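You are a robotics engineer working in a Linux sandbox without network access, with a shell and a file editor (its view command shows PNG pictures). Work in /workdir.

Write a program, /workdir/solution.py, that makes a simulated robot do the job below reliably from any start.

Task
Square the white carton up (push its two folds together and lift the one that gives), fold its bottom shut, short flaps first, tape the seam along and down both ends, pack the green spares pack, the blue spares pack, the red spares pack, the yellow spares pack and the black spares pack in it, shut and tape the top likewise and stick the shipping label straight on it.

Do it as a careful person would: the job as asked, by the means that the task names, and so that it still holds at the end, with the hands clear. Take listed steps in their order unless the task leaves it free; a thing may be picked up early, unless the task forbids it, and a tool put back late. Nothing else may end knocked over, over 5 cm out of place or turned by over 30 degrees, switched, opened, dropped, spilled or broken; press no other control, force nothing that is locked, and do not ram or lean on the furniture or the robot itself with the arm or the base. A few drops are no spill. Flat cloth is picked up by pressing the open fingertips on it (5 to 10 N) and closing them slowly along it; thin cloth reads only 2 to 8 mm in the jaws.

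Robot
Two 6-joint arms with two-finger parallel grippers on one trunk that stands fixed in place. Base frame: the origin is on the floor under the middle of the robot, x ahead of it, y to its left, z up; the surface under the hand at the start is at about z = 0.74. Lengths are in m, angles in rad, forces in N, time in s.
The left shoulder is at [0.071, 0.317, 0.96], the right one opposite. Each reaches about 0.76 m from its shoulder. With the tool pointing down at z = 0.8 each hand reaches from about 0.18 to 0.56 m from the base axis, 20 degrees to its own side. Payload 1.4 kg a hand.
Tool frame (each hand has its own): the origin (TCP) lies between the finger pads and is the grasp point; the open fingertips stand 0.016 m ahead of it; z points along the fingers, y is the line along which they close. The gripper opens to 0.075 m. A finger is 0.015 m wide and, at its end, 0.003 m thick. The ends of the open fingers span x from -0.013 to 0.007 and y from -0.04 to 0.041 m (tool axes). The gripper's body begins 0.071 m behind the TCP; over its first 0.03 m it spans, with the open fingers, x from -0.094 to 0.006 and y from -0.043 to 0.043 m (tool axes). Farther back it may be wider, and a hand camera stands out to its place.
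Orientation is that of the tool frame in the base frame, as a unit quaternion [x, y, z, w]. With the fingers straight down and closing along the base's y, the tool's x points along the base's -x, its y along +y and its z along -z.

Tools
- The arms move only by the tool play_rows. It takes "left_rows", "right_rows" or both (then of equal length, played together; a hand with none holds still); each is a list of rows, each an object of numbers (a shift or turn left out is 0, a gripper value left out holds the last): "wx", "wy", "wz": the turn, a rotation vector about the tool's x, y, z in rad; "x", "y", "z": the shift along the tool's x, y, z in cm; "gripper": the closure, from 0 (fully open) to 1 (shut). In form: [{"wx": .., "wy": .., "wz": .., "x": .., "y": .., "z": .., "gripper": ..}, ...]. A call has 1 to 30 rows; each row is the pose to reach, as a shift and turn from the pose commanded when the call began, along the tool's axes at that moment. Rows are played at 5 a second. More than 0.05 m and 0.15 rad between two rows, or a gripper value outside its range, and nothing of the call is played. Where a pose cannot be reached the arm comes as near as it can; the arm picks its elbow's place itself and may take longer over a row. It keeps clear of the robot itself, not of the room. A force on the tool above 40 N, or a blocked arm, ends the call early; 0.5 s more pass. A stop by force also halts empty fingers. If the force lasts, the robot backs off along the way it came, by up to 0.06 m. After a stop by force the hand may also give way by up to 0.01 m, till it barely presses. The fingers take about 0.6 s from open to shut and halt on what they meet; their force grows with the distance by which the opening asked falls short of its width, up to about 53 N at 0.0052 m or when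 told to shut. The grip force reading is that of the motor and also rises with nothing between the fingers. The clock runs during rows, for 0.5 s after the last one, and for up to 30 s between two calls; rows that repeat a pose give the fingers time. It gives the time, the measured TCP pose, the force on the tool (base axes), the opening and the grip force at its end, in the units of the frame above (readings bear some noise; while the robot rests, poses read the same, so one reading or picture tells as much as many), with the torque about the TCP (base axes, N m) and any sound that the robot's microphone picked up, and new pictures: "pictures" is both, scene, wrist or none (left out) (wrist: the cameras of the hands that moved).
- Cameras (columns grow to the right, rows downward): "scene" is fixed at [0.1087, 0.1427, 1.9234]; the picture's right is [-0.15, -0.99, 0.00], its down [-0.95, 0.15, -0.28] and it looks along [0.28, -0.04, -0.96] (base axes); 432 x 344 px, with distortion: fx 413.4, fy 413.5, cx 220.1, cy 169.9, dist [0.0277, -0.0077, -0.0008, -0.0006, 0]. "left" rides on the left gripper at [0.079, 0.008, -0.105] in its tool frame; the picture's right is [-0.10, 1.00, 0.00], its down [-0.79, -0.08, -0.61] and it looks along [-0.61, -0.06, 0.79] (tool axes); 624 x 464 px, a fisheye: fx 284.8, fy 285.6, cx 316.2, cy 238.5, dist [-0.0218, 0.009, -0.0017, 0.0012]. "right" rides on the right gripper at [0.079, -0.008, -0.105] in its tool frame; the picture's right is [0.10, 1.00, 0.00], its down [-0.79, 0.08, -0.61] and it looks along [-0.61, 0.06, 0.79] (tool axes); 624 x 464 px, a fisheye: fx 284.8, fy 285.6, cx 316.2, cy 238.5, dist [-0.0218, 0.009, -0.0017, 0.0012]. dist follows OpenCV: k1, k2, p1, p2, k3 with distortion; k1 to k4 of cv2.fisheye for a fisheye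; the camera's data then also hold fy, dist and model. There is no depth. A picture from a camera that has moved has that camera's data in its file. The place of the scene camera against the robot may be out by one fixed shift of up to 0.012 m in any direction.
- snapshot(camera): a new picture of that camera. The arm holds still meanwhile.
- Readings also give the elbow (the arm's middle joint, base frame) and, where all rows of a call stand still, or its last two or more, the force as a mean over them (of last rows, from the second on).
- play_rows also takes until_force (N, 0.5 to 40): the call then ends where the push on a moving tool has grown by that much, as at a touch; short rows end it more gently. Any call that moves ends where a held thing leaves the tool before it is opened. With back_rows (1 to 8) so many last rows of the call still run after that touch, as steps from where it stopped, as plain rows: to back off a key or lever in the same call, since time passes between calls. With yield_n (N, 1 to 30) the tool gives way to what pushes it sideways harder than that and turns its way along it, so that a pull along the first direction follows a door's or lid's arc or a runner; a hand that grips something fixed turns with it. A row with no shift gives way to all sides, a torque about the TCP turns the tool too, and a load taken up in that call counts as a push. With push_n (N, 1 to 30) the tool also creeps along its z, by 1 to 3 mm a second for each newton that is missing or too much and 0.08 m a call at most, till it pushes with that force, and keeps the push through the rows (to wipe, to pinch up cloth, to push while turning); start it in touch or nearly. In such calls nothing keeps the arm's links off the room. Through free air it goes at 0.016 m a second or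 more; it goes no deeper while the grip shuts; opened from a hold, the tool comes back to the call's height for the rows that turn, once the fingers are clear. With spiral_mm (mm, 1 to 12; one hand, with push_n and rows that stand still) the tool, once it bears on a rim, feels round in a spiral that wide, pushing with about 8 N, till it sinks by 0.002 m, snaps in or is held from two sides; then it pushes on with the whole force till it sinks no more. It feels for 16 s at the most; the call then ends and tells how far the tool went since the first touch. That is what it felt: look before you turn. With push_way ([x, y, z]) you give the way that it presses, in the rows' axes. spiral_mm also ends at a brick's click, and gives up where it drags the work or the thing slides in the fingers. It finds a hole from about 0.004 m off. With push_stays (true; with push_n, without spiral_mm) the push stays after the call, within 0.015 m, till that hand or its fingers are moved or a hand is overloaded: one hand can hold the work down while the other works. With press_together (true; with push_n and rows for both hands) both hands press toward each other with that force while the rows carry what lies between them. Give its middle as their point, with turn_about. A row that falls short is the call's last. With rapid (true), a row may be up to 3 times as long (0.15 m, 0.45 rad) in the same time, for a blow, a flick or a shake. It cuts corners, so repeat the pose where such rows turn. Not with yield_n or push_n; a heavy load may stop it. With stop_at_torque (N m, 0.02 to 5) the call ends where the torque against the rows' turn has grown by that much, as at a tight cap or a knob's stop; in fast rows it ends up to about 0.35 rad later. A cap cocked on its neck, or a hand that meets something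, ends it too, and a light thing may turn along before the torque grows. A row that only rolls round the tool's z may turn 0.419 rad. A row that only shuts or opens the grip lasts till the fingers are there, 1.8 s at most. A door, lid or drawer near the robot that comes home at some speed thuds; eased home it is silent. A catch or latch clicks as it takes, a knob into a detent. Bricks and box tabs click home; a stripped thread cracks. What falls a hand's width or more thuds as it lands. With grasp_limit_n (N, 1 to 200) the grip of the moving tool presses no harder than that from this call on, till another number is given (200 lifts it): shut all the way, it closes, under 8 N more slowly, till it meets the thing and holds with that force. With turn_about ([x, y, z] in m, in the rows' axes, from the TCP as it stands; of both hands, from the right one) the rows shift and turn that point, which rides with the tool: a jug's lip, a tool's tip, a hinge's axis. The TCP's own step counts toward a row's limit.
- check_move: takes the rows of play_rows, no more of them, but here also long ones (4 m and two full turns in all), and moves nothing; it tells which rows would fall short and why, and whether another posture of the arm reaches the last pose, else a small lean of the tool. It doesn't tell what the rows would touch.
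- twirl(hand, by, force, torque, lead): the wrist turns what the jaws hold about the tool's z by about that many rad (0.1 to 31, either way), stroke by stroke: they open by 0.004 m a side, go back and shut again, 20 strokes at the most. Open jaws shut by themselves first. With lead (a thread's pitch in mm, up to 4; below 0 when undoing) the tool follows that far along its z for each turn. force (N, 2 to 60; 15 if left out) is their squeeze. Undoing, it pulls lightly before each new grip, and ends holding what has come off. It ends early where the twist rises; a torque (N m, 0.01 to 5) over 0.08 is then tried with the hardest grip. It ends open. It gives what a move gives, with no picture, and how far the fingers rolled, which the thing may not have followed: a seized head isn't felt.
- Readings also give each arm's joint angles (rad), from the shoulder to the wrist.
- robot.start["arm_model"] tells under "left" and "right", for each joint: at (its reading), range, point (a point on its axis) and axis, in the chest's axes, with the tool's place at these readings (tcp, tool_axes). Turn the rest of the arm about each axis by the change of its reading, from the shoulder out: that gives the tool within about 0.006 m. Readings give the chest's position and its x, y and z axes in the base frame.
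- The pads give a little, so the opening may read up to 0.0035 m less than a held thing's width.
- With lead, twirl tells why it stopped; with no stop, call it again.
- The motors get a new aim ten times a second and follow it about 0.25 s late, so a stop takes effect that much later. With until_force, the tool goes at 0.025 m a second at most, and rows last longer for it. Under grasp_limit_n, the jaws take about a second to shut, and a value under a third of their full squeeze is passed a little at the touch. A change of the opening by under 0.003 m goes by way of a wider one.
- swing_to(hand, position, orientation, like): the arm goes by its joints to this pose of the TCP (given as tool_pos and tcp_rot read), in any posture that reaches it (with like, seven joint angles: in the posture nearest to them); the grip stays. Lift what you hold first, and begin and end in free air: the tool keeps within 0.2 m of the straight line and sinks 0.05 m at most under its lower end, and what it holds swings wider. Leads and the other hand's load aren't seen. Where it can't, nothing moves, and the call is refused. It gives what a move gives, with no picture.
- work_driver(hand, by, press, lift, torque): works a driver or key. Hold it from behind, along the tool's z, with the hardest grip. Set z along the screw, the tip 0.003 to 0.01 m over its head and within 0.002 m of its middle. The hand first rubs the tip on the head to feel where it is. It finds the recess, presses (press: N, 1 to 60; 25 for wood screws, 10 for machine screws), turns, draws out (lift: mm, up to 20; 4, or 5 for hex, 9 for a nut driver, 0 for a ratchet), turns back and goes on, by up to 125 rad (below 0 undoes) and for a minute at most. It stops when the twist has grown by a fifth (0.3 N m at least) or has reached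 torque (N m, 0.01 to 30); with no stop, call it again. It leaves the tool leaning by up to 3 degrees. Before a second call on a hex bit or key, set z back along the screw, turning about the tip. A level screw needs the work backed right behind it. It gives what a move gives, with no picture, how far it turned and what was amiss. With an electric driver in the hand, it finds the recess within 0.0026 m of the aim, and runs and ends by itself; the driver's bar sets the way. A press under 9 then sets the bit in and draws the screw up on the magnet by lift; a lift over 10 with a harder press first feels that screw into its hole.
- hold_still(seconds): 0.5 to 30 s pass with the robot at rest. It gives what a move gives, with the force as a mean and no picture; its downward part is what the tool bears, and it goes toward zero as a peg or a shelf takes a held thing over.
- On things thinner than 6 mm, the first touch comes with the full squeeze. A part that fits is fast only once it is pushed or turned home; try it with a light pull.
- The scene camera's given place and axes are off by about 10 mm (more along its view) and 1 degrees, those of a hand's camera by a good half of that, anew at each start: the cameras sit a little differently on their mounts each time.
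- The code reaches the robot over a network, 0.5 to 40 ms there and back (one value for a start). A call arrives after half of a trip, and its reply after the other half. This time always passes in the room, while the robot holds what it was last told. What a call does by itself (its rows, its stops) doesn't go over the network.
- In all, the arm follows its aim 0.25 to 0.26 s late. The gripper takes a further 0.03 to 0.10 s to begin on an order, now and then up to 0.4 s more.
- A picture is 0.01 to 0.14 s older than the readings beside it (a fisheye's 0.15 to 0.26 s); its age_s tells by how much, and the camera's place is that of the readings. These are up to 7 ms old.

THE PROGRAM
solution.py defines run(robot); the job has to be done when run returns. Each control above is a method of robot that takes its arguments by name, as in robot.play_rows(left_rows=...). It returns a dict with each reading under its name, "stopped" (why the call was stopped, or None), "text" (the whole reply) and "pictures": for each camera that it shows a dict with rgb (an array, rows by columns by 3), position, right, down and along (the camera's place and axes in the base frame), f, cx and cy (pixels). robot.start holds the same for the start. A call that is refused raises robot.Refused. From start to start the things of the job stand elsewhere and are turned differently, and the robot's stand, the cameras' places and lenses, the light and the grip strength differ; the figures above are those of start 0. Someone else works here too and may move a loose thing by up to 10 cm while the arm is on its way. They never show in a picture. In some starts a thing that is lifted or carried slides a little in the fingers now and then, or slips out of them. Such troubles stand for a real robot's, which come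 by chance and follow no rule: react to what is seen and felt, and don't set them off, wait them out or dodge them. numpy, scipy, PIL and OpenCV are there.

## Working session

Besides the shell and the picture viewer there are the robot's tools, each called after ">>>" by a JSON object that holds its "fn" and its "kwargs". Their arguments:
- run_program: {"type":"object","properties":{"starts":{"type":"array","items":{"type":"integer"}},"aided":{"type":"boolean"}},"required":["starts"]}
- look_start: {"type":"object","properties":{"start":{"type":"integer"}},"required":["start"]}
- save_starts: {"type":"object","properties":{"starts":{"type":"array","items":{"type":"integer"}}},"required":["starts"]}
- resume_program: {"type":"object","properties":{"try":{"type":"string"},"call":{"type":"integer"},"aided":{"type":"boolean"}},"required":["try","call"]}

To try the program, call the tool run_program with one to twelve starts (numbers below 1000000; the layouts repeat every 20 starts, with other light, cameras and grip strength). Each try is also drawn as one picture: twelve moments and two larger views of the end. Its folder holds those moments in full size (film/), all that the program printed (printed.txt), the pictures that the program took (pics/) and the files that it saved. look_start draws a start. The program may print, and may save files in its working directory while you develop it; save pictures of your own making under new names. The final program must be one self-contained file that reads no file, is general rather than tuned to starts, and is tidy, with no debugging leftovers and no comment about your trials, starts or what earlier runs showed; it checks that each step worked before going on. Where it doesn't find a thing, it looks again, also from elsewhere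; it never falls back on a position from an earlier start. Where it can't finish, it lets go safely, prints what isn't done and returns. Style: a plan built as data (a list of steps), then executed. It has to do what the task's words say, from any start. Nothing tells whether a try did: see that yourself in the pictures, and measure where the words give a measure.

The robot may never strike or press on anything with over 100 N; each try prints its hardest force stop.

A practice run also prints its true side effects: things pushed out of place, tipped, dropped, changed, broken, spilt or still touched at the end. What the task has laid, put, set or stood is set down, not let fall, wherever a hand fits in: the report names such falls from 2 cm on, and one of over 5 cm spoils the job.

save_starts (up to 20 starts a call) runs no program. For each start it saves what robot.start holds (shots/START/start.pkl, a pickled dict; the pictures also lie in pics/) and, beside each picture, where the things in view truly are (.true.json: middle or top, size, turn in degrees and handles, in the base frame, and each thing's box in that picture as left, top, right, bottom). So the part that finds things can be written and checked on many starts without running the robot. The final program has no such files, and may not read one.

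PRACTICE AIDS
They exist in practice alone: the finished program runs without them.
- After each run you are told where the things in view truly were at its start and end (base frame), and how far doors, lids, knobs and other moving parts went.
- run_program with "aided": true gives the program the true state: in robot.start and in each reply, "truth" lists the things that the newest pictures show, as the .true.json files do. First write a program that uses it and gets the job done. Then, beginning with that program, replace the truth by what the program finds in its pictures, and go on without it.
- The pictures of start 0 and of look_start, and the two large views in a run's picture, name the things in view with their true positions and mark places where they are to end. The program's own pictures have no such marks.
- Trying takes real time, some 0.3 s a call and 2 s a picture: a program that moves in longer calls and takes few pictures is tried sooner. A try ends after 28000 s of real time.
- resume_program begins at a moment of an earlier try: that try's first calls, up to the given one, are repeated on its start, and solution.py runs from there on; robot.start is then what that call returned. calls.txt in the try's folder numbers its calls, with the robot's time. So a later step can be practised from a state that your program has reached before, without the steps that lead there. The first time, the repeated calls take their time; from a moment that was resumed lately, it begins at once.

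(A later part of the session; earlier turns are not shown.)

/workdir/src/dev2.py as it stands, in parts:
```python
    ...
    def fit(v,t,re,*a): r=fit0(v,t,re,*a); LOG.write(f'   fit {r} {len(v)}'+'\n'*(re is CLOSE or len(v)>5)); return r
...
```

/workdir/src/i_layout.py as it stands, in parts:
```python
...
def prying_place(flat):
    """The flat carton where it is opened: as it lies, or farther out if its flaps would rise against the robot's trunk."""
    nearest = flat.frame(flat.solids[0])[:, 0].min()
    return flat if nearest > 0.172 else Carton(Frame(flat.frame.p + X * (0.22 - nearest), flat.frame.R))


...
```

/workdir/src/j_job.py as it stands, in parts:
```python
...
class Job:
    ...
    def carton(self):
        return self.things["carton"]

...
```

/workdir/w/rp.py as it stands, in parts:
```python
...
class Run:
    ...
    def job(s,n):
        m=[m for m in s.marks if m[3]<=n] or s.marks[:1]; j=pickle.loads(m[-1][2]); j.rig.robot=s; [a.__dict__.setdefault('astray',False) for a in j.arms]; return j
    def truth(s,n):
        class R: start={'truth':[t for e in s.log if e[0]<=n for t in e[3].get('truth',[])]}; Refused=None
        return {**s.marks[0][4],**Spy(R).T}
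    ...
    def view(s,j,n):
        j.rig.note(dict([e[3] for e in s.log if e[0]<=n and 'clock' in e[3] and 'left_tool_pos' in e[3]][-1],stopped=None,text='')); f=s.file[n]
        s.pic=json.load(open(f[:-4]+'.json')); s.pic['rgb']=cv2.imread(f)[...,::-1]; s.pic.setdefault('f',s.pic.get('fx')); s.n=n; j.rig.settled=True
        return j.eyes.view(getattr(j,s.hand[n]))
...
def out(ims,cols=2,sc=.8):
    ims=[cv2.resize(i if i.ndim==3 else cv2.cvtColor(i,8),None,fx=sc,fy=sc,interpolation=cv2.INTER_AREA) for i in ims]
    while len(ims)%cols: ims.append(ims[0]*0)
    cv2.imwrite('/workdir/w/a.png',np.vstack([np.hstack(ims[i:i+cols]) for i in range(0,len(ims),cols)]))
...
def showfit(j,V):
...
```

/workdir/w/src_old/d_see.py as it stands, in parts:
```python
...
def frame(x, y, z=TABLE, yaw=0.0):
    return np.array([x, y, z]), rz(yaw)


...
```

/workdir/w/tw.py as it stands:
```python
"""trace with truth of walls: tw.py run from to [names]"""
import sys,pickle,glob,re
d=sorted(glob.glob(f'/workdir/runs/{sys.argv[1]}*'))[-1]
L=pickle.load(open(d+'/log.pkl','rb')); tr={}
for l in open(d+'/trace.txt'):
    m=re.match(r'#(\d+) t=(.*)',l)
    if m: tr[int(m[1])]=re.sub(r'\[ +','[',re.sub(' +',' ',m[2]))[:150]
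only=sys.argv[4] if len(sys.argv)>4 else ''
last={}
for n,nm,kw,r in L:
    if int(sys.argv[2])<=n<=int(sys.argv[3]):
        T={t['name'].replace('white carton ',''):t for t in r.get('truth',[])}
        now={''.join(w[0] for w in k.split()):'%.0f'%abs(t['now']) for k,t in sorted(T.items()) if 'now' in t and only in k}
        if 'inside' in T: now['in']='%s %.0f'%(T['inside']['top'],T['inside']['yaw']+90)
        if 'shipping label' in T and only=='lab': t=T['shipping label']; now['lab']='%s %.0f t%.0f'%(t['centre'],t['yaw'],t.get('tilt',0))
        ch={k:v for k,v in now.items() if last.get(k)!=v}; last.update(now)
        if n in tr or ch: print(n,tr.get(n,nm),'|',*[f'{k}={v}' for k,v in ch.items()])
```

```bash
cd /workdir; cat src/g_eyes.py src/d_see.py
```

```text
from d_see import *
from f_plan import *

USUAL_ERRORS = np.r_[0.006, 0.01, 0.012, 0.06, 0.025, 0.04, [0.02] * 3, [0.006] * 3, [0.01] * 3]
TIP_CORNERS = np.array([[0.0058, side * 0.039, 0.0155] for side in (-1, 1)])
WIDE, CLOSE = (40, 28, 18, 10, 6, 4), (12, 7, 4)
MISFIT = 0.025


class Eyes:
    """Looks with the hands' cameras and keeps the places of the things up to date."""

    def __init__(self, planner):
        self.planner, self.rig, self.things = planner, planner.rig, planner.things
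        self.table_colours, self.doubted = {}, None

    def view(self, arm):
        """A new picture by this hand, once it has come to rest, with the robot masked out."""
        self.rig.settle()
        picture = self.rig.robot.snapshot(camera=arm.hand)["pictures"][arm.hand]
        if arm not in self.table_colours:
            self.table_colours[arm] = table_colour(Camera(picture, *arm.camera(arm.q)))
        view = View(arm, picture, self.table_colours[arm])
        own, other = (self.planner.outline(each, each.q) for each in (arm, self.rig.other(arm)))
        view.hide_balls(np.r_[own[UPPER_ARM], other])
        view.hide(corners_of(TRUNK[0]))
        fingers = np.split(own[FINGERS], 2)
        for part in (*fingers, np.r_[fingers[0][-3:], fingers[1][-3:], own[FINGERS.stop:][:6]]):
            view.hide((part[:, None, :3] + (part[:, None, 3:] + 0.002) * block(2)).reshape(-1, 3))
        return view

    def look(self, arms, target, distance=0.32, slope=55, swing=0, spread=0.0):
        """Views of a point, or of one beside it for each hand, from about this far, this steeply and this much from the hand's own side."""
        changes = sorted(product((0, 1, 2, -1), (0, 1, -1, 2), (0, 1, -1, 2, -2), (0, 2, -2)), key=np.linalg.norm)
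        options = [(distance + 0.04 * d, slope + 10 * s, swing + 20 * w, 20 * r) for d, s, w, r in changes]
        goals, partner = {}, () if len(arms) == 2 else None
        for arm in arms:
            aim = lambda *option: [self.planner.viewpoint(arm, target + Y * arm.side * spread, *option)]
            goals[arm] = aim(*self.planner.choose(arm, "look", options, aim, partner=partner))[0]
            partner = self.planner.posed(arm, goals[arm])
        self.planner.go(goals)
        return [self.view(arm) for arm in arms]

    def fingertips(self, views):
        """The pixels of a hand's open fingertips: the ends of what stays dark in all of its views."""
        light = np.max([view.log[..., 1] for view in views], axis=0)
        tips = []
        for u, v in views[0].pixels(Frame(*views[0].arm.pose(views[0].q))(TIP_CORNERS)).astype(int) - 35:
            rows, columns = np.nonzero(cv2.resize(light[v:v + 70, u:u + 70], None, fx=4, fy=4, interpolation=cv2.INTER_CUBIC) < -0.45)
            if not len(rows):
                raise Trouble("a fingertip does not show in its hand's pictures")
            tips.append([u + (columns[rows < rows.min() + 6].mean() - 1.5) / 4, v + (rows.min() - 1.5) / 4])
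        return np.array(tips)

    def calibrate(self, views, things, reaches):
        """Find how each arm's readings and camera are off, from varied views of the same things."""
        own = {arm: [view for view in views if view.arm is arm] for arm in self.rig.arms}
        tips = {arm: self.fingertips(own[arm]) for arm in own}
        middles = {arm: arm_base(arm.hand) + [0.3, 0, -0.15] for arm in own}

        def place_cameras(errors):
            doubts = []
            for arm, arm_errors in zip(own, np.split(errors, 2)):
                arm.errors = arm_errors
                for view in own[arm]:
                    view.p, view.R = arm.camera(view.q)
                doubts += [arm.errors / USUAL_ERRORS, (view.pixels(Frame(*arm.pose(view.q))(TIP_CORNERS)) - tips[arm]).ravel() / 0.6,
                           (arm.pose(joints_for(arm.hand, middles[arm], DOWN)[0])[0] - middles[arm]) / 0.002]
            return np.concatenate(doubts)

        matches = fit(views, things, reaches, np.concatenate([arm.errors for arm in own]), place_cameras)
        for arm in own:
            arm.goal = Goal(*arm.pose(arm.aim))
        return matches

    def spot(self, thing, views, low, high, yaws=None):
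        """Place a thing where the views show it within an area; gives how well they do, or 0."""
        match, frame = search(views, thing.pattern, low, high, rad(thing.yaws if yaws is None else yaws))
        seen = thing.moved(frame)
        edges = match >= 0.48 and (fit(views, [seen], CLOSE)[0] if thing.outlines else 8)
        if edges < 8:
            return 0
        thing.frame = seen.frame
        return match * edges

    def find(self, arm, name):
        """Look for a thing, whichever way up, round its last place, from one side after another; gives the views that show it."""
        thing, last = self.things[name], self.things[name].frame
        for distance, slope, swing, within in ((0.28, 65, 0, 0.13), (0.38, 60, 40, 0.25), (0.4, 55, -30, 0.4)):
            views = self.look([arm], last(thing.centre), distance, slope, swing)
            scores = {guise: self.spot(guise, views, last.p[:2] - within, last.p[:2] + within) for guise in overturned(name) or [thing]}
            if max(scores.values()) > 9:
                vars(thing).update(vars(max(scores, key=scores.get)))
                return views
        raise Trouble(f"the {name} is not to be seen")

    def find_inside(self, arm, colour, levels):
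        """A pack as it lies in the open carton, on one of these levels, placed in the carton's axes; None if it is not there."""
        carton = self.things["carton"].frame
        for swing in (0, 60):
            views = self.look([arm], carton.p, 0.38, 80, swing)
            found = []
            for pack, level in product(overturned(colour), levels):
                pattern = [*pack.pattern[:2], ("not " + colour, pack.size[2], patch(*pack.size[:2] / 2 + 0.012, rim=0.006))]
                found.append((*search(views, [(look, height + level, points) for look, height, points in pattern],
                                      carton.p[:2] - [0.07, 0.11], carton.p[:2] + [0.07, 0.11], rad(range(0, 180, 10))), pack, level))
            match, frame, pack, level = max(found, key=lambda each: each[0])
            if match > 0.5:
                pack.frame = Frame(carton.local(frame.p) + UP * level, carton.R.T @ frame.R)
                return pack

    def confirm(self, arm, name):
        """See from where the hand is that a thing is still there, and exactly where."""
        thing = self.things[name]
        if not self.spot(thing, [self.view(arm)], thing.frame.p[:2] - 0.015, thing.frame.p[:2] + 0.015, np.degrees(thing.frame.yaw) + np.arange(-12, 13, 4)):
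            self.find(arm, name)
            raise Trouble(f"the {name} was not where it had been")

    def misfit(self, views, carton, slack=0.0):
        """How much of the views contradicts a supposed carton: table seen in it, and card seen beside it."""
        filled = [corners_of(box, 0.012 + slack) for name, thing in {**self.things, "carton": carton}.items() if name != "table" for box in thing.boxes()]
        table_top = self.things["table"].frame(block([*(TABLE_SIZE - [0.14, 0.1]), 0], [*TABLE_SIZE / 2, 0]))
        body = carton.frame(carton.solids[0] - slack * np.sign(carton.solids[0] - carton.centre) * [1, 1, 0])
        wrong, area = 0, 2000
        for view in views:
            inside = view.within(body) & view.clear
            if carton.raised():
                inside &= ~view.cover(np.vstack(carton.raised()))
            beside = view.cover(table_top) & view.cover(carton.frame(resting((0.5, 0.7, 0.3)))) & ~view.cover(*filled) & view.clear
            tableness = view.maps["table"].astype(int) - view.maps["wall"]
            amiss = inside & (tableness > 100) | beside & (tableness < -150)
            wrong += np.sum(cv2.erode(amiss, np.ones((5, 5))))
            area += np.sum(inside)
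        return wrong / area

    def match_carton(self, views, carton, shift):
        """How many points of a carton's outline match the views once it is fitted to them from beside its place, and that fit."""
        carton = carton.but(frame=carton.frame.then([*shift, 0]))
        matches = fit(views, [carton], WIDE)[0]
        return matches * (self.misfit(views, carton) < MISFIT), carton

    def find_carton(self, arms=None, others=()):
        """Look at the carton from one side after another, till it is found as supposed or as one of the others; gives the views."""
        supposed = self.things["carton"]
        for distance, slope, swing in ((0.42, 55, 20), (0.46, 60, 45), (0.46, 65, -10)):
            views = self.look(arms or self.rig.arms, supposed.frame(supposed.centre * [1, 1, 0]), distance, slope, swing, 0.05)
            for shift in sorted(product((0, -0.08, 0.08), repeat=2), key=np.linalg.norm):
                matches, carton = max((self.match_carton(views, carton, shift) for carton in (supposed, *others)),
                                      key=lambda match: match[0] * (1.3 if match[1].stance == supposed.stance else 1))
                if matches >= 20 * len(views):
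                    self.things["carton"] = carton
                    return views
        raise Trouble(f"the carton is not to be seen as it should be ({supposed.stance})")

    def confirm_carton(self, *arms):
        """See from where the hands are that the carton is still there, unless a better look has since settled that doubt."""
        carton = self.things["carton"]
        settled = self.doubted not in (None, carton) and carton.off(self.doubted) < 0.008
        if not settled and self.misfit([self.view(arm) for arm in arms], carton, 0.006) > MISFIT:
            self.doubted = carton
            raise Trouble("the carton was not where it had been")

    def taped(self, views):
        """The least share of the seam, and of a stretch down either end, that the views show covered with tape."""
        top, shares = self.things["carton"].top, []
        stretches = [(UP, grid([-0.006, 0.006], np.linspace(-0.115, 0.115, 47), SKIN))]
        stretches += [(way, grid([-0.006, 0.006], -np.linspace(0.008, 0.04, 9), way[1] * (HALF_LENGTH + SKIN))[..., [0, 2, 1]]) for way in (Y, -Y)]
        for normal, points in stretches:
            seen = np.array([view.shows("tape", top(points)) for view in views if (top.local(view.p) - points[0, 0]) @ normal > 0.03])
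            seen = seen[np.isfinite(seen)]
            shares.append(np.mean(seen > 0.4) if len(seen) else 0)
        return min(shares)

    def label_slant(self, views):
        """The angle, in degrees, between the carton's edges and the lines of print on its top."""
        points = grid(np.arange(-0.08, 0.08, 0.001), np.arange(-0.11, 0.11, 0.001), SKIN)
        angles, sharpness, area = np.arange(-45, 45.0), 0, 0
        for view in views:
            light, clear = (view.sample(self.things["carton"].top(points), image) for image in (view.log[..., 0].copy(), view.clear))
            ink = points[(cv2.morphologyEx(light, cv2.MORPH_BLACKHAT, np.ones((11, 11))) > 0.18) & (clear > 0)]
            lines = [np.histogram(ink @ rz(rad(angle))[:, 1], np.arange(-0.1505, 0.15, 0.002))[0] for angle in angles]
            sharpness, area = sharpness + np.sum(np.diff(lines) ** 2, axis=1), max(area, len(ink))
        if area < 400:
            raise Trouble("the label does not show on the carton")
        return angles[np.argmax(sharpness)]
from c_cam import *
from e_world import *

CELL = 0.003
GREENNESS, WARMTH = np.float32([-0.6, 1, -0.4]), np.float32([1, 0, -1])
CARD_TINT = np.float32([0.37, 0.25, 0.33])
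HUES = {"red": (0, 24), "tape": (32, 16), "yellow": (49, 16), "green": (135, 40), "blue": (212, 30)}


def near(value, width):
    return np.clip(2 - 2 * np.abs(value) / width, 0, 1)


def ramp(value, zero, one):
    return np.clip((value - zero) / (one - zero), 0, 1)


def log_colours(rgb, blur):
    return np.log(cv2.GaussianBlur(rgb.astype(np.float32), (0, 0), blur) + 2)


def table_colour(camera):
    """The colour that the bare table has in this camera: the commonest pale green at table height."""
    seen = camera.sample(grid(np.arange(0.2, 0.7, 0.005), np.arange(-0.45, 0.6, 0.005), TABLE), log_colours(camera.rgb, 1.5)).reshape(-1, 3)
    seen = seen[(seen[:, 1] > np.log(60)) & (np.abs(seen @ WARMTH + 0.07) < 0.25)]
    counts, bins = np.histogram(seen @ GREENNESS, np.arange(0.08, 0.22, 0.005))
    like = np.abs(seen @ GREENNESS - bins[np.argmax(np.convolve(counts, np.ones(5), "same"))]) < 0.02
    return np.median(seen[like], 0)


class View(Camera):
    """A hand's picture with maps (0 to 255) of what looks like bare table, white card and so on, and of what is not hidden."""

    def __init__(self, arm, picture, table):
        super().__init__(picture, *arm.camera(arm.q))
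        self.arm, self.q = arm, arm.q
        self.log = log_colours(self.rgb, 0.7) - table
        tint = cv2.GaussianBlur(self.log, (0, 0), 0.8)
        green, warm, light = tint @ GREENNESS, tint @ WARMTH, tint[..., 1]
        hue, depth, value = cv2.split(cv2.cvtColor(np.exp(self.log - CARD_TINT), cv2.COLOR_RGB2HSV))
        maps = {look: near(wrap(hue - middle, 360), width) * ramp(depth, 0.27, 0.42) * ramp(value, 0.1, 0.18) for look, (middle, width) in HUES.items()}
        maps["table"] = ramp(green, -0.06, -0.02) * ramp(green, 0.105, 0.06) * near(warm, 0.2) * near(light + 0.2, 0.9)
        maps["wall"] = ramp(green, 0.005, -0.025) * ramp(green, -0.2, -0.16) * near(warm, 0.5) * ramp(light, -0.85, -0.6)
        maps["card"] = near(green + 0.115, 0.085) * near(warm - 0.03, 0.25) * ramp(light, -0.5, -0.3)
        maps["black"] = ramp(value, 0.5, 0.35) * ramp(depth, 0.5, 0.35) * (1 - maps["table"])
        maps["pale"] = ramp(value, 0.5, 0.7) * ramp(depth, 0.4, 0.25) * (1 - maps["table"])
        self.maps = {look: np.uint8(255 * share) for look, share in maps.items()}
        self.maps.update({"not " + look: 255 - self.maps[look] for look in maps})
        self.green, self.clear = green, cv2.erode(np.uint8(self.rgb.max(2) > 7), np.ones((3, 3)))

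    def cover(self, *bodies):
        """A mask of the pixels that convex bodies, given by their corners, cover."""
        mask = np.zeros_like(self.clear)
        for corners in bodies:
            points = np.linspace(corners[:, None], corners, 9 if len(corners) < 50 else 4).reshape(-1, 3)
            sight = (points - self.p) @ self.R
            points = points[sight[:, 2] > 0.1 * np.linalg.norm(sight, axis=1)]
            if len(points) > 2:
                cv2.fillConvexPoly(mask, cv2.convexHull(self.pixels(points).astype(np.int32)), 1)
        return mask

    def hide(self, *bodies):
        self.clear &= ~self.cover(*bodies)

    def hide_balls(self, balls):
        for ball, distance in zip(balls, np.linalg.norm(balls[:, :3] - self.p, axis=1)):
            if (ball[:3] - self.p) @ self.R[:, 2] > 0.1 * distance:
                cv2.circle(self.clear, self.pixels(ball[:3]).astype(int).tolist(), int(self.f[0] * (ball[3] + 0.012) / distance), 0, -1)

    def shows(self, look, points):
        """How much each point of a grid looks like this (0 to 1), or nan where it is hidden."""
        return np.where(self.sample(points, self.clear), self.sample(points, self.maps[look]) / 255, np.nan)

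    def silhouette(self, corners):
        """The pairs of corners that bound a convex body in this picture."""
        d = corners - self.p
        d /= np.linalg.norm(d, axis=1)[:, None]
        d = d @ axes(d.sum(0), self.R[:, 0] + self.R[:, 1] * 0.01)
        hull = cv2.convexHull((1000 * d[:, :2] / np.maximum(d[:, 2:], 0.02)).astype(np.float32), returnPoints=False)[:, 0]
        return np.c_[hull, np.roll(hull, -1)]

    def within(self, corners):
        """A mask of the pixels inside a convex body's silhouette, which the lens bends."""
        ends = corners[self.silhouette(corners)]
        rim = self.pixels(np.linspace(ends[:, 0], ends[:, 1], 12, axis=1).reshape(-1, 3))
        return cv2.fillPoly(np.zeros_like(self.clear), [rim.astype(np.int32)], 1) & self.cover(corners)

    def edges(self, frame, outline, reach):
        """Where the picture shows an outline: the edges' ends (in the frame's axes) and the rays to them (camera axes)."""
        corners, inside, outside = outline
        ends = corners[self.silhouette(frame(corners))]
        counts = np.round(np.linalg.norm(ends[:, 1] - ends[:, 0], axis=1) / 0.008).astype(int)
        share = np.concatenate([(np.arange(n) + 1) / (n + 1) for n in counts])[:, None]
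        ends = np.repeat(ends, counts, axis=0)
        a, b = frame(ends[:, 0]), frame(ends[:, 1])
        uv = self.pixels(a + share * (b - a))
        along = self.pixels(a + (share + 1e-3) * (b - a)) - uv
        normal = along[:, ::-1] * [1, -1] / np.linalg.norm(along, axis=1)[:, None]
        steps = np.arange(-reach, reach + 1.0)

        def across(image, offset):
            at = (uv[:, None] + normal[:, None] * (steps + offset)[:, None]).astype(np.float32)
            return cv2.remap(image, at[..., 0], at[..., 1], cv2.INTER_LINEAR).astype(float)

        inner, outer = (np.array([sum(across(self.maps[look], side * k) for k in (2.5, 3.5, 5)) / 765 for look in (inside, outside)]) for side in (-1, 1))
        contrast = (inner[0] - outer[0] + outer[1] - inner[1]) / 2
        slope = np.linalg.norm(across(self.log, 0.7) - across(self.log, -0.7), axis=2)
        worth = (np.minimum(inner[0], outer[1]) > 0.45) * (contrast - 0.25) * np.sqrt(slope) * (1 - 0.3 * (steps / reach) ** 2) * across(self.clear, 0)
        if outside == "table":
            worth *= ramp(np.abs(sum(across(self.green, k) - across(self.green, -k) for k in (2.5, 4, 5.5))) / 3, 0.025, 0.06)
        row, best = np.arange(len(uv)), np.argmax(worth[:, 1:-1], 1) + 1
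        low, top, high = (slope[row, best + k] for k in (-1, 0, 1))
        found = (worth[row, best] > 0) & (top > 0.03)
        shift = steps[best] + np.clip(0.5 * (high - low) / np.maximum(2 * top - low - high, 1e-6), -1, 1)
        return ends[found], self.rays(uv + normal * shift[:, None])[found]


def search(views, pattern, low, high, yaws):
    """How well (0 to 1) the views show a pattern at the best place in an area, and that place."""
    pad = int(max(np.linalg.norm(points, axis=1).max() for *_, points in pattern) / CELL) + 2
    xs, ys = (a + CELL * np.arange(-pad, (b - a) / CELL + pad) for a, b in zip(low, high))
    layers = {}
    for height in {height for _, height, _ in pattern}:
        cells, looks = grid(xs, ys, TABLE + height), {look for look, level, _ in pattern if level == height}
        sums, weight = dict.fromkeys(looks, 0.003), 0.01
        for view in views:
            sight, uv = cells - view.p, view.pixels(cells).astype(np.float32)
            worth = cv2.remap(view.clear, uv, None, cv2.INTER_NEAREST) * np.minimum(0.285 * sight[..., 2] / np.sum(sight ** 2, -1), 1) ** 2
            sums = {look: sums[look] + worth / 255 * cv2.remap(view.maps[look], uv, None, cv2.INTER_LINEAR) for look in looks}
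            weight = weight + worth
        layers.update({(look, height): np.float32(sums[look] / weight) for look in looks})
    best = -1, None
    for yaw in yaws:
        match = 1
        for look, height, points in pattern:
            kernel = np.zeros((2 * pad + 1,) * 2, np.float32)
            np.add.at(kernel, tuple(np.round(points @ rz(yaw).T / CELL + pad).astype(int).T[:2]), 1 / len(points))
            match = match * np.maximum(cv2.matchTemplate(layers[look, height], kernel, cv2.TM_CCORR), 0) ** (1 / len(pattern))
        i, j = np.unravel_index(np.argmax(match), match.shape)
        if match[i, j] > best[0]:
            best = match[i, j], standing(xs[i + pad], ys[j + pad], yaw)
    return best


def fit(views, things, reaches, extra=np.zeros(0), place_cameras=lambda extra: []):
    """Shift and turn things on the table, and with them any unknowns of the cameras, till their outlines match the views.

    place_cameras applies those unknowns and gives how unlikely they are. The result is, for each thing, how many points
    of its outline match.
    """
    start = np.array([[*thing.frame.p[:2], thing.frame.yaw] for thing in things])
    levels = np.array([thing.frame.p[2] for thing in things])
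    values = np.r_[start.ravel(), extra]
    for reach in reaches:
        found = [(i, k, *view.edges(thing.frame, outline, reach)) for i, view in enumerate(views) for k, thing in enumerate(things) for outline in thing.outlines]
        of_view, of_thing = (np.concatenate([np.full(len(item[3]), item[n]) for item in found]) for n in (0, 1))
        ends, rays = (np.concatenate([item[n] for item in found]) for n in (2, 3))

        def misses(values):
            x, y, yaw = values[:start.size].reshape(-1, 3)[of_thing].T[..., None]
            c, s = np.cos(yaw), np.sin(yaw)
            sight = np.stack([x + c * ends[..., 0] - s * ends[..., 1], y + s * ends[..., 0] + c * ends[..., 1], levels[of_thing, None] + ends[..., 2]], -1)
            sight -= np.array([view.p for view in views])[of_view, None]
            normal = np.cross(sight[:, 0], sight[:, 1])
            return 290 * np.einsum("ni,nij,nj->n", normal, np.array([view.R for view in views])[of_view], rays) / np.linalg.norm(normal, axis=1)

        def residuals(values, weights):
            doubts = place_cameras(values[start.size:])
            return np.r_[weights * misses(values), doubts, ((values[:start.size].reshape(-1, 3) - start) / [0.03, 0.03, 0.3]).ravel()]

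        for _ in range(4):
            weights = 0.5 / np.hypot(reach / 6, misses(values))
            r = residuals(values, weights)
            J = np.array([residuals(values + step, weights) - r for step in 1e-6 * np.eye(len(values))]).T / 1e-6
            values = values - np.linalg.solve(J.T @ J, J.T @ r)
            place_cameras(values[start.size:])
        for thing, place, level in zip(things, values[:start.size].reshape(-1, 3), levels):
            thing.frame = standing(*place, level)
    return np.bincount(of_thing, np.abs(misses(values)) < 2, len(things))
```

```bash
cd /workdir; cat src/dev2.py; cat w/rp.py; cat w/build.py; ls runs | grep -E "start(19|39|59|79)$"
```

```text
"""development runner: runs steps of PLAN with logging, checkpoints for resume"""
from n_run import *
from dev import Spy,sys,time,pickle,glob,os,traceback
import copy as cp, g_eyes, b_rig, io
def key(r): return np.r_[r['clock']*.0002,r['left_tool_pos'],r['right_tool_pos'],r['left_gripper_width'],r['right_gripper_width']]
def freeze(job):
    r,l,v=job.rig.robot,job.rig.last,job.__dict__.pop('first_views',None); job.rig.robot=job.rig.last=None
    b=pickle.dumps(job); job.rig.robot,job.rig.last,job.first_views=r,l,v; return b
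def diff(f,p,yaw,per=360): return '(%+.0f %+.0f %+.1f)'%(*(1000*(f.p[:2]-np.array(p)[:2])),wrap(np.degrees(f.yaw)-yaw,per))
LOG=io.StringIO()
def log(*a): print(*a,file=LOG)
def where(): return next((f'{f.name}:{f.lineno}' for f in traceback.extract_stack()[::-1] if os.path.basename(f.filename)[:2] in('k_','l_','m_','j_') and f.name not in('move','go')),'')
def instrument(S):
    if hasattr(Rig,'_play'): return
    Rig._play,Eyes._misfit,search0,fit0=Rig.play,Eyes.misfit,g_eyes.search,g_eyes.fit
    def play(g,paths,**k):
        try: g._play(paths,**k)
        finally:
            r=g.last; log(f'#{g.robot.n} t={r["clock"]:.0f} {where()}',*[f'{a.hand[0].upper()} e{((a.where(a.goal.point)-a.goal.spot)*1000).round().astype(int)} F{np.round(r[a.hand+"_contact_force"]).astype(int)} w{a.width*1000:.1f} m{a.margin(a.goal):.2f}' for a in paths],r.get('heard',''),r['stopped'] or '')
    def misfit(e,v,c,*a): m=e._misfit(v,c,*a); log(f'   #{e.rig.robot.n} misfit {m:.3f}',c.stance,c.slant,c.frame.p[:2],'%.1f'%np.degrees(c.frame.yaw)); return m
    def search(*a): r=search0(*a); log('   search %.2f'%r[0],a[1][0][0]); return r
    def fit(v,t,re,*a): r=fit0(v,t,re,*a); LOG.write(f'   fit {r} {len(v)}'+'\n'*(re is CLOSE or len(v)>5)); return r
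    taped0=Eyes.taped
    def taped(*a): r=taped0(*a); log('   taped %.2f'%r); return r
    Eyes.taped=taped
    Rig.play,Eyes.misfit,g_eyes.search,g_eyes.fit=play,misfit,search,fit
def state(S,job):
    T=S.T; o=''
    for n,t in job.things.items():
        if n in PACKS and n in T: o+=n[:3]+diff(t.frame,T[n]['centre'],T[n]['yaw'],180)
        if n=='gun' and 'handles' in T.get('red tape gun',{}): o+=' gun'+diff(t.frame,T['red tape gun']['handles'][0],T['red tape gun']['yaw'])
        if n=='feeder' and 'shipping label' in T: o+=' lab'+diff(t.frame,T['shipping label']['centre'],T['shipping label']['yaw']+90)
        if n=='carton' and t.stance in('on flaps','upright') and 'inside' in T: o+=' box'+diff(t.frame,T['inside']['top'],T['inside']['yaw']+90,180)
    return o+' '+' '.join(''.join(w[0] for w in n.split())+f"={t['now']:.0f}" for n,t in sorted(T.items()) if 'now' in t and t['n']>=S.n-3)
def runner(until=99,extra=None,attempts=1,skip=(),before=None):
    def run(robot):
        S=Spy(robot); S.say=log; instrument(S); marks=[]; first=0
        if robot.start.get('clock',0)>0:
            best=(9,None)
            for f in sorted(glob.glob('/workdir/runs/*/job.pkl'))[-40:]:
                for k,*a in pickle.load(open(f,'rb')):
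                    d=np.abs(k-key(robot.start)).max()
                    if d<=best[0]: best=(d,a)
            if best[0]>.003: print('NO MATCH',best[0])
            first,b,S.n,T=best[1]; job=pickle.loads(b); S.T={**T,**S.T}; job.rig.robot=S; [a.__dict__.setdefault('astray',False) for a in job.arms]; job.rig.note(robot.start)
            if 'carton' in job.things and job.carton.stance=='flat': job.carton.slant=2
            job.eyes.__dict__.setdefault('doubted',None); job.__dict__.setdefault('fallen',{}); job.__dict__.setdefault('stowed',[])
            first=[s[0] for s in PLAN].index(first)+1
        else: job=Job(S); job.rig.last=robot.start
        try:
            if before: before(S,job)
            for i,(what,action,*args) in list(enumerate(PLAN))[first:until]:
                if i in skip: continue
                for k in range(attempts):
                    job.retrying=k>0
                    try: action(job,*args); break
                    except Trouble as e:
                        if k==attempts-1: raise
                        print('TROUBLE',S.n,i,e); log('TROUBLE',e); attempt(job,recover)
                marks.append((key(job.rig.last),what,freeze(job),S.n,dict(S.T)))
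                log(f'== {i} {what}',state(S,job)); print(S.n,end=' ')
            if extra: extra(S,job)
        except Exception: print('\n',[f'{f.name}:{f.lineno}' for f in traceback.extract_tb(sys.exc_info()[2])][1:],repr(sys.exc_info()[1])[:200])
        finally:
            pickle.dump(marks,open('job.pkl','wb')); pickle.dump(S.log,open('log.pkl','wb')); open('trace.txt','w').write(LOG.getvalue()); print('t',job.rig.last['clock'],'real',round(time.time()-S.t0))
    return run
"""offline replay of a run's views"""
import sys; sys.path[:0]=['/workdir/src','/workdir/w']
from dev2 import *
import json
class Run:
    def __init__(s,name):
        s.d=d=sorted(glob.glob(f'/workdir/runs/{name}*'))[-1]; s.log=pickle.load(open(d+'/log.pkl','rb')); s.marks=pickle.load(open(d+'/job.pkl','rb'))
        snaps=[e for e in s.log if e[1]=='snapshot']; fs=sorted(glob.glob(d+'/pics/*.png'),key=lambda f:int(os.path.basename(f).split('_')[0]))[-len(snaps):]
        s.file={e[0]:f for e,f in zip(snaps,fs)}; s.hand={e[0]:e[2]['camera'] for e in snaps}
    def job(s,n):
        m=[m for m in s.marks if m[3]<=n] or s.marks[:1]; j=pickle.loads(m[-1][2]); j.rig.robot=s; [a.__dict__.setdefault('astray',False) for a in j.arms]; return j
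    def truth(s,n):
        class R: start={'truth':[t for e in s.log if e[0]<=n for t in e[3].get('truth',[])]}; Refused=None
        return {**s.marks[0][4],**Spy(R).T}
    def snapshot(s,camera): return {'pictures':{camera:s.pic}}
    def view(s,j,n):
        j.rig.note(dict([e[3] for e in s.log if e[0]<=n and 'clock' in e[3] and 'left_tool_pos' in e[3]][-1],stopped=None,text='')); f=s.file[n]
        s.pic=json.load(open(f[:-4]+'.json')); s.pic['rgb']=cv2.imread(f)[...,::-1]; s.pic.setdefault('f',s.pic.get('fx')); s.n=n; j.rig.settled=True
        return j.eyes.view(getattr(j,s.hand[n]))
def wire(im,v,corners,col):
    for a,b in corners[v.silhouette(corners)]: cv2.polylines(im,[np.int32(v.pixels(np.linspace(a,b,12))*8)],0,col,1,cv2.LINE_AA,3)
def bgr(v): return np.ascontiguousarray(v.rgb[...,::-1])
def out(ims,cols=2,sc=.8):
    ims=[cv2.resize(i if i.ndim==3 else cv2.cvtColor(i,8),None,fx=sc,fy=sc,interpolation=cv2.INTER_AREA) for i in ims]
    while len(ims)%cols: ims.append(ims[0]*0)
    cv2.imwrite('/workdir/w/a.png',np.vstack([np.hstack(ims[i:i+cols]) for i in range(0,len(ims),cols)]))
def true_pack(T,c): p=make_pack(c); p.frame=standing(*T[c]['centre'][:2],rad(T[c]['yaw'])); return p
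def showfit(j,V):
    ims=[]; C=j.carton
    filled=[corners_of(box,0.012) for name,thing in j.things.items() if name!='table' for box in thing.boxes()]
    tt=j.things["table"].frame(block([*(TABLE_SIZE - 0.08), 0], [*TABLE_SIZE / 2, 0]))
    for v in V:
        im=bgr(v); o=C.outlines[0]
        ins=v.within(C.frame(C.solids[0]))&v.clear; tn=v.maps['table'].astype(int)-v.maps['wall']
        if C.raised(): ins&=~v.cover(np.vstack(C.raised()))
        bes=v.cover(tt)&v.cover(C.frame(resting((0.5,0.7,0.3))))&~v.cover(*filled)&v.clear
        im[(ins&(tn>100))>0]=(0,255,0); im[(bes&(tn<-150))>0]=(255,0,255)
        wire(im,v,C.frame(o[0]),(0,0,255)); e,r=v.edges(C.frame,o,6)
        for u in v.pixels(v.p+r@v.R.T): cv2.circle(im,np.int32(u+.5).tolist(),1,(255,255,0),-1)
        ims.append(im)
    return ims
"""concatenate src into one file: build.py [out]"""
import glob,re,sys,ast
HEAD='''"""Makes up a carton from the flat, packs five spares packs in it, tapes it and labels it, with two soft arms.

The hands' cameras find everything and calibrate the arms. The job is the list PLAN at the end of this file: each step
looks, acts and checks, and is tried again if it does not come out as it should.
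"""
import re
from contextlib import suppress
from copy import deepcopy
from itertools import chain, product

import cv2
import numpy as np
from scipy.sparse.csgraph import dijkstra
from scipy.spatial.transform import Rotation as Rot
'''
PARTS=[('a_base','Geometry and kinematics'),('b_body','Frames, and the shape of the robot'),('b_rig','Moving the arms'),('e_world','The things on the table'),('f_plan','Finding clear poses and ways'),
 ('c_cam','Pictures'),('d_see',None),('g_eyes','Looking'),('h_poses','Poses of the hands at their work'),('i_layout','Where the work is done'),('j_job','Picking and placing'),
 ('k_table','Steps: the table, the tape gun and the packs'),('l_carton','Steps: the carton'),('m_label','Steps: the label'),('n_run','The plan')]
o=HEAD
for m,title in PARTS:
    s=re.sub(r'^(from \S+ import .*|import .*)\n','',open(f'/workdir/src/{m}.py').read(),flags=re.M).strip()
    o+='\n\n'+(f'# {"-"*8} {title} '.ljust(120,'-')+'\n\n' if title else '')+s+'\n'
t=ast.parse(o); names=[n.name for n in t.body if hasattr(n,'name')]+[x.id for n in t.body if isinstance(n,ast.Assign) for g in n.targets for x in ast.walk(g) if isinstance(x,ast.Name)]
meths=[f.name for n in t.body if isinstance(n,ast.ClassDef) for f in n.body if hasattr(f,'name') and f.name[0]!='_']
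print('lines',o.count('\n'),'longest',max(map(len,o.split('\n'))),'twice',{n for n in names if names.count(n)>1},'unused',[n for n in names+meths if len(re.findall(rf'\b{n}\b',o))<2])
open(sys.argv[1] if sys.argv[1:] else '/workdir/solution.py','w').write(o)
004_start19
005_start19
006_start19
007_start19
008_start19
009_start19
010_start19
012_start19
013_start19
014_start19
015_start19
016_start19
017_start19
092_start59
096_start79
```

```bash
cd /workdir; cat runs/092_start59/printed.txt; echo; ls runs/092_start59; tail -3 runs/092_start59/calls.txt; ls runs/096_start79/pics; ls shots | head -30; cat src/dev.py | head -40
```

```text
55 74 85 96 143 154 167 180 208 TROUBLE 227 9 the move was stopped: the arm would meet the other arm
Trouble: the move was stopped: stopped in row 15 (left hand): the force on the tool passed its limit at 40 N (the readings are from after the stop); the commanded pose is now the measured one.
TROUBLE 228 9 the right hand finds no clear way to [ 0.387 -0.294  1.084]
Trouble: the move was stopped: stopped in row 4 (right hand): the force on the tool passed its limit at 40 N (the readings are from after the stop) (hand on the other arm); the commanded pose is now the measured one.

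 ['tape_seam:265', 'locate:102', 'find_carton:146', 'look:41', 'go:134', 'route:128'] Trouble('the right hand finds no clear way to [ 0.387 -0.294  1.084]')
t 452.6 real 423

calls.txt
film
film.png
job.pkl
log.pkl
pics
printed.txt
solution.py
trace.txt
230 446.3 s play_rows
231 448.5 s play_rows
232 452.6 s play_rows
000_left.json
000_left.png
000_right.json
000_right.png
000_scene.json
000_scene.png
008_left.json
008_left.png
009_right.json
009_right.png
015_left.json
015_left.png
019_left.json
019_left.png
024_left.json
024_left.png
027_left.json
027_left.png
031_left.json
031_left.png
034_left.json
034_left.png
038_left.json
038_left.png
043_right.json
043_right.png
046_right.json
046_right.png
050_right.json
050_right.png
053_right.json
053_right.png
059_right.json
059_right.png
062_right.json
062_right.png
065_right.json
065_right.png
072_right.json
072_right.png
075_right.json
075_right.png
080_left.json
080_left.png
084_left.json
084_left.png
0
1
10
11
12
13
14
15
16
17
18
19
2
3
4
5
6
7
8
9
from b_rig import *
import sys,time,pickle,glob,os,traceback,copy
np.set_printoptions(precision=3,suppress=True,linewidth=200)
class Spy:
    """wraps robot: logs and keeps truth"""
    def __init__(s,robot):
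        s.r=robot; s.start=robot.start; s.Refused=robot.Refused; s.T={}; s.n=0; s.log=[]; s.upd(robot.start); s.t0=time.time()
    def upd(s,r):
        for t in r.get('truth',[]):
            n=t['name'].replace('white carton ','')
            if n=='spares pack': n={0.09:'green',0.085:'blue',0.075:'red',0.062:'yellow',0.06:'black'}.get(max(t['size']),n)
            t['n']=s.n; s.T[n]=t
    def __getattr__(s,name):
        if name.startswith('__'): raise AttributeError(name)
        def f(**kw):
            r=getattr(s.r,name)(**kw); s.n+=1; s.upd(r)
            s.log.append((s.n,name,kw,{k:v for k,v in r.items() if k not in('pictures',)}))
            for k in r:
                if 'out of reach' in k: s.__dict__.get('say',print)(f'  #{s.n}',k,r[k])
            return r
        return f
    def ang(s,only=''):
        o=''
        for n,t in sorted(s.T.items()):
            if 'now' in t and t['n']==s.n and (only in n or 'wall' in n): o+=' '+''.join(w[0] for w in n.split())+f"={t['now']:.0f}"
        return o
    def show(s,*names):
        for n in names:
            t=s.T.get(n)
            if t: print('   ',n,{k:v for k,v in t.items() if k in('centre','top','yaw','tilt','pivot','axis','now')},'' if t['n']==s.n else 'STALE')
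def st(g,tag='',arms=None):
    for a in arms or g.arms:
        G=a.goal; print(f'#{g.robot.n} t={g.last["clock"]} {tag} {a.hand[0]}',a.where(G.point),'err',((a.where(G.point)-G.spot)*1000).round(1),np.degrees(rotvec(a.pose()[1]@G.R.T)).round(1),'F',g.last[a.hand+'_contact_force'],'w',a.width,'m %.2f'%a.margin(G))
def tip(spot,R,**k): return Goal(spot,R,TIP,**k)
def session(fn):
    """decorator: builds spy and rig, restores the arms on resume, saves logs"""
    def run(robot):
        S=Spy(robot); marks=[]
        key=lambda r:np.r_[r['clock']*.002,r['left_tool_pos'],r['right_tool_pos'],r['left_gripper_width'],r['right_gripper_width']]
        if robot.start.get('clock',0)>0:
```

View /workdir/runs/096_start79/film.png

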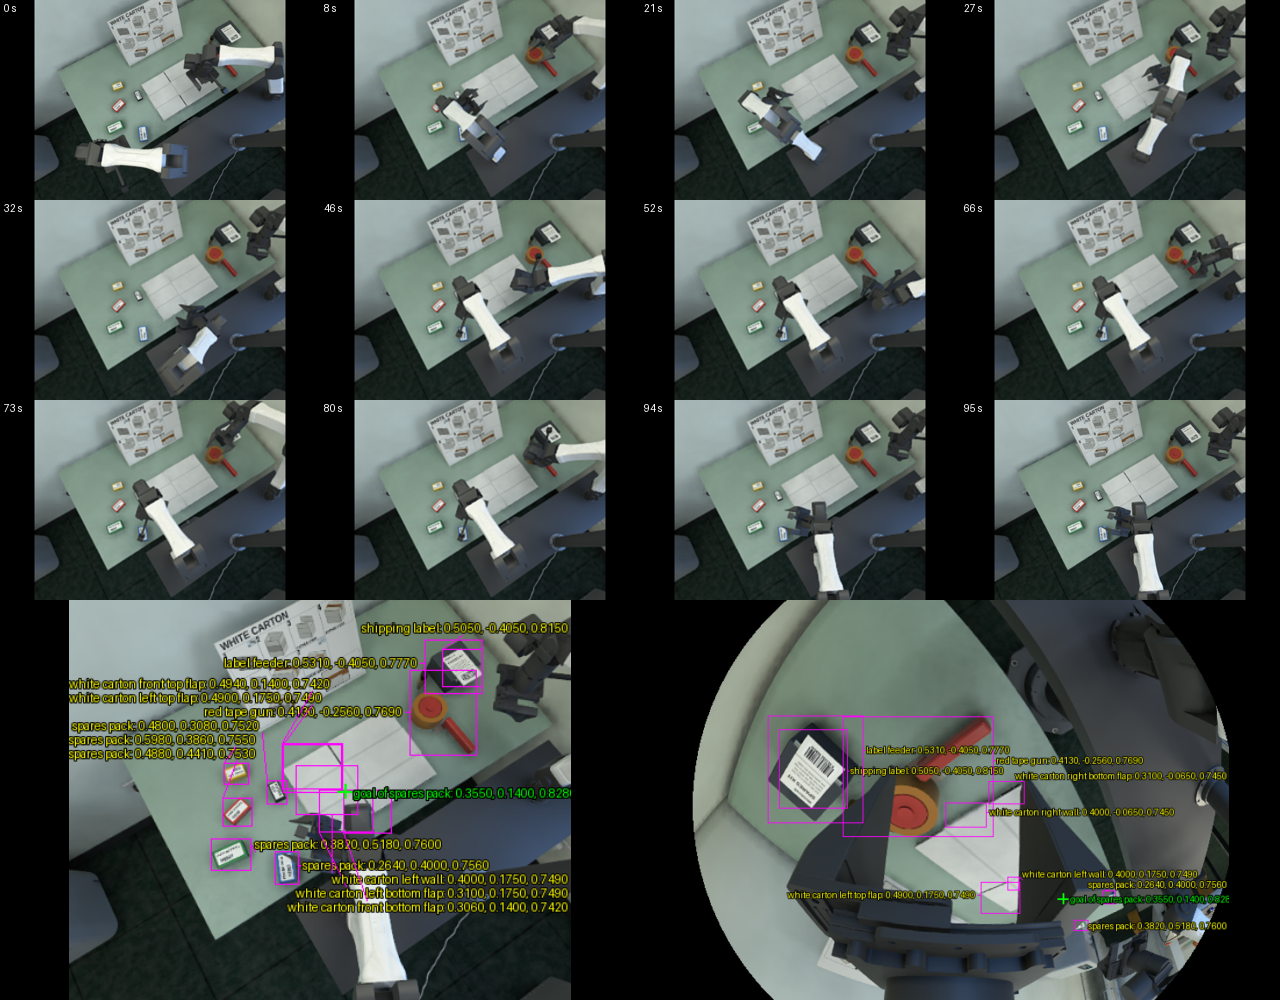

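```bash
free -m; cat /sys/fs/cgroup/memory.max /sys/fs/cgroup/memory.events /sys/fs/cgroup/memory.peak 2>/dev/null; dmesg 2>/dev/null | tail -5; nproc; df -h /workdir | tail -1; du -sh /workdir/runs
```

```text
               total        used        free      shared  buff/cache   available
Mem:            3984         356        3332          13         527        3628
Swap:              0           0           0
2
/dev/vda        252G  5.0G   77G   7% /
3.4G	/workdir/runs
```

```bash
cd /workdir/w; python tw.py 096_start61 114 175 | cut -c1-170 | head -90
```

```text
114 194 put:86 L e[2 0 -2] F[1 0 -2] w60.4 m0.47  | bbf=0 btf=0 bw=178 ftf=0 ltf=0 rbf=0 rtf=0 rw=2 in=[0.221, 0.048, 0.828] 0
115 play_rows | lbf=0 lw=2
116 199 find_tube:9 L e[-1 0 -2] F[1 1 -1] w60.4 m0.34 R e[-2 0 0] F[0 0 2] w46.7 m0.34  |
120 206 draw_out:40 L e[0 0 0] F[-3 3 0] w0.0 m0.92 R e[-1 1 0] F[-3 -1 1] w0.0 m0.87  |
123 snapshot | fbf=0
124 212 draw_out:42 L e[2 0 0] F[0 0 -2] w0.0 m0.76 R e[1 0 -1] F[-1 0 -3] w0.0 m0.78  | in=[0.304, 0.047, 0.828] 1
126 218 find_tube:9 L e[0 0 0] F[2 2 -1] w0.0 m0.54 R e[0 0 -2] F[0 -1 0] w0.0 m0.33  |
130 233 find_tube:9 L e[0 2 2] F[-1 0 0] w0.0 m0.28 R e[1 0 -2] F[0 0 -1] w0.0 m0.23  |
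136 255 find_tube:9 L e[0 0 -1] F[2 1 1] w0.0 m0.42 R e[-1 -3 1] F[0 1 0] w0.0 m0.22  |
140 272 rest:36 L e[0 -1 0] F[-3 0 -2] w0.0 m0.21 R e[0 -1 0] F[-1 1 -1] w0.0 m0.19  |
142 278 find_tube:9 L e[-2 0 -1] F[-1 0 1] w0.0 m0.54 R e[-2 1 -1] F[1 -2 0] w0.0 m0.33  |
146 293 find_tube:9 L e[1 0 1] F[-2 0 0] w0.0 m0.28 R e[0 -1 0] F[-2 2 -2] w0.0 m0.23  |
152 317 find_tube:9 L e[1 1 0] F[2 2 1] w0.0 m0.42 R e[0 1 -3] F[0 -4 -2] w0.0 m0.22  |
156 335 rest:36 L e[1 -3 1] F[-3 0 -2] w0.0 m0.21 R e[-1 -2 0] F[-1 0 -3] w0.0 m0.19  |
158 340 find_tube:9 L e[-1 0 -2] F[-2 -2 0] w0.0 m0.54 R e[-1 0 -1] F[0 1 1] w0.0 m0.33  |
162 354 find_tube:9 L e[1 1 -2] F[0 1 -1] w0.0 m0.28 R e[-1 0 0] F[1 0 -1] w0.0 m0.23  |
168 377 find_tube:9 L e[0 0 0] F[3 1 0] w0.0 m0.42 R e[1 2 -3] F[1 0 1] w0.0 m0.22  |
172 393 rest:36 L e[2 -2 -1] F[-2 0 -2] w0.0 m0.21 R e[1 -1 -1] F[-3 0 -2] w0.0 m0.19  |
174 398 find_tube:9 L e[-2 0 -1] F[0 -1 1] w0.0 m0.54 R e[-2 1 -1] F[1 -2 0] w0.0 m0.33  |
```

```bash
cd /workdir/w; grep -n "misfit" ../runs/096_start61/trace.txt | awk '{print}' | sed -n 1,60p | cut -c1-150 | grep -E "flat" | head -32; sed -n 1,75p ../src/l_carton.py
```

```text
95:   fit [150.] 2   #119 misfit 0.007 flat 2 [0.263 0.047] 0.4
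96:   fit [150.] 2   #119 misfit 0.007 flat 2 [0.263 0.047] 0.4
118:   #123 misfit 0.013 flat 2 [0.263 0.047] 0.4
121:   fit [256.] 2   #129 misfit 0.062 flat 2 [0.345 0.047] 0.8
122:   fit [256.] 2   #129 misfit 0.062 flat 2 [0.345 0.047] 0.8
143:   fit [258.] 2   #129 misfit 0.062 flat 2 [0.345 0.047] 0.8
144:   fit [258.] 2   #129 misfit 0.062 flat 2 [0.345 0.047] 0.8
from k_table import *

CLAMP, SPRUNG, TAPED = 8, SPRING * 90, 0.85


def find_tube(job):
    """Find the carton at whatever slant its end walls have; gives that slant."""
    frame = job.carton.frame
    job.eyes.find_carton(others=[Carton(frame)] + [Carton(frame, "tube", slant) for slant in range(10, 106, 5)])
    return job.carton.slant


def back_up(job, style, right_goal):
    """Set the left fingertips beside their fold, just over the table as they feel it; gives that height."""
    left, frame, slant = job.left, job.carton.frame, job.carton.slant
    job.eyes.confirm_carton(*job.arms)
    job.move({left: [backing(frame, slant, 0.008, 0.003, style, push=-UP * force) for force in (0, 4, 8)], job.right: right_goal}, speed=0.05, rest=1)
    level = left.where(left.goal.point)[2] - TABLE + 0.0025
    if level > 0.009:
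        raise Trouble("the left fingertips have not got down beside the fold")
    job.move({left: backing(frame, slant, 0.008, level, style)})
    return level


def squeeze(job, pose, frame, level, styles, way):
    """Push the two folds toward each other, through a list of slants and forces."""
    pushes = [(slant, unit([0, 0.12, 0.004] - lifted_fold(slant)) * force) for slant, force in way]
    job.move({job.left: [backing(frame, slant, 0, level + 0.007 * ramp(slant, 40, 65), styles[0], push=-Y * push[1]) for slant, push in pushes],
              job.right: [pose(frame, slant, 0, 0, styles[1], push=push) for slant, push in pushes]}, speed=0.04)


def draw_out(job, end):
    """Slide the flat carton to another place beneath the fingertips of both hands."""
    drag, ways = 2.5 * unit(end.frame.p - job.carton.frame.p), {}
    for arm, along in zip(job.arms, (0.09, -0.25)):
        spots = [carton.frame([0.035, along, 0.008]) for carton in (job.carton, end)]
        keys = lambda style: [dabbing(arm, spot, style, *key, grip=1) for spot in spots for key in ((0.04, 0), (0.003, 0), (0, 6))]
        over, down, start, away, up, stop = keys(*job.planner.choose(arm, "slide the flat carton", zip(DAB_STYLES), keys, touch=["carton"], width=0))
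        ways[arm] = [over, down, start, start.but(push=start.push + drag), stop.but(push=stop.push + drag), stop, up, away]
    job.go({arm: way.pop(0) for arm, way in ways.items()})
    job.eyes.confirm_carton(*job.arms)
    job.move(ways, speed=0.05)
    job.things["carton"] = end


def pry_open(job):
    """Push the folds of the flat carton together till the right one gives, and lift it."""
    left, right = job.arms
    first = find_tube(job)
    if first >= 15:
        return
    if prying_place(job.carton) is not job.carton:
        draw_out(job, prying_place(job.carton))
        first = find_tube(job)
    frame = job.carton.frame
    styles = [job.layout.style(knack, Carton(frame)) for knack in (BACK, PRY)]
    job.go({left: backing(frame, first, 0.008, 0.05, styles[0], grip=1), right: prying(frame, 2, 0.015, 0.05, styles[1], grip=1)})
    level = back_up(job, styles[0], prying(frame, 2, 0.015, 0, styles[1]))
    for way in ([(2, 2), (2, 6)], [(5, 14), (5, 27)], [(8, 27), (15, 18), (25, 12), (40, 8), (60, 6)]):
        squeeze(job, prying, frame, level, styles, way)
    gave = job.reached(0.022, right)
    if gave:
        squeeze(job, prying, frame, level, styles, [(75, 5)])
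        job.rig.wait(CREASE_TIME / 2)
    squeeze(job, prying, frame, level, styles, [(55, 4), (40, 4), (25, 2), (10, 0)])
    job.move({left: backing(frame, 10, 0.015, 0.03, styles[0]), right: prying(frame, 10, 0.025, 0.01, styles[1])}, speed=0.05)
    if not gave:
        raise Trouble("the fold does not give")
    job.things["carton"] = Carton(frame, "tube", 25)


def square_up(job):
    """Open the carton and bend it past square, so that it springs back to square."""
    left, right = job.arms
    pry_open(job)
```

```bash
cd /workdir/w; cat > t1.py <<'E'
from rp import *
r=Run('096_start61'); j=r.job(114)
ns=[n for n in r.file if 126<n<140]; print(ns)
T=r.truth(139); print({k:(v.get('centre'),v.get('yaw'),v.get('now')) for k,v in T.items() if 'wall' in k})
V=[r.view(j,n) for n in ns]
j.things['carton']=prying_place(j.carton)
print(j.carton.frame.p,j.carton.frame.yaw)
print(fit(V,[j.carton],WIDE),j.carton.frame.p,j.carton.frame.yaw)
out(showfit(j,V),3,.66)
E
python t1.py
```

```text
[128, 129, 132, 133, 138, 139]
{'left wall': ([0.348, 0.083, 0.749], None, 2.0), 'back wall': ([0.353, -0.122, 0.752], None, 178.0), 'right wall': ([0.267, -0.157, 0.745], None, 2.0)}
[0.357 0.046 0.74 ] 0.010649162805541632
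[767.] [0.346 0.047 0.74 ] 0.011300653256421989
```

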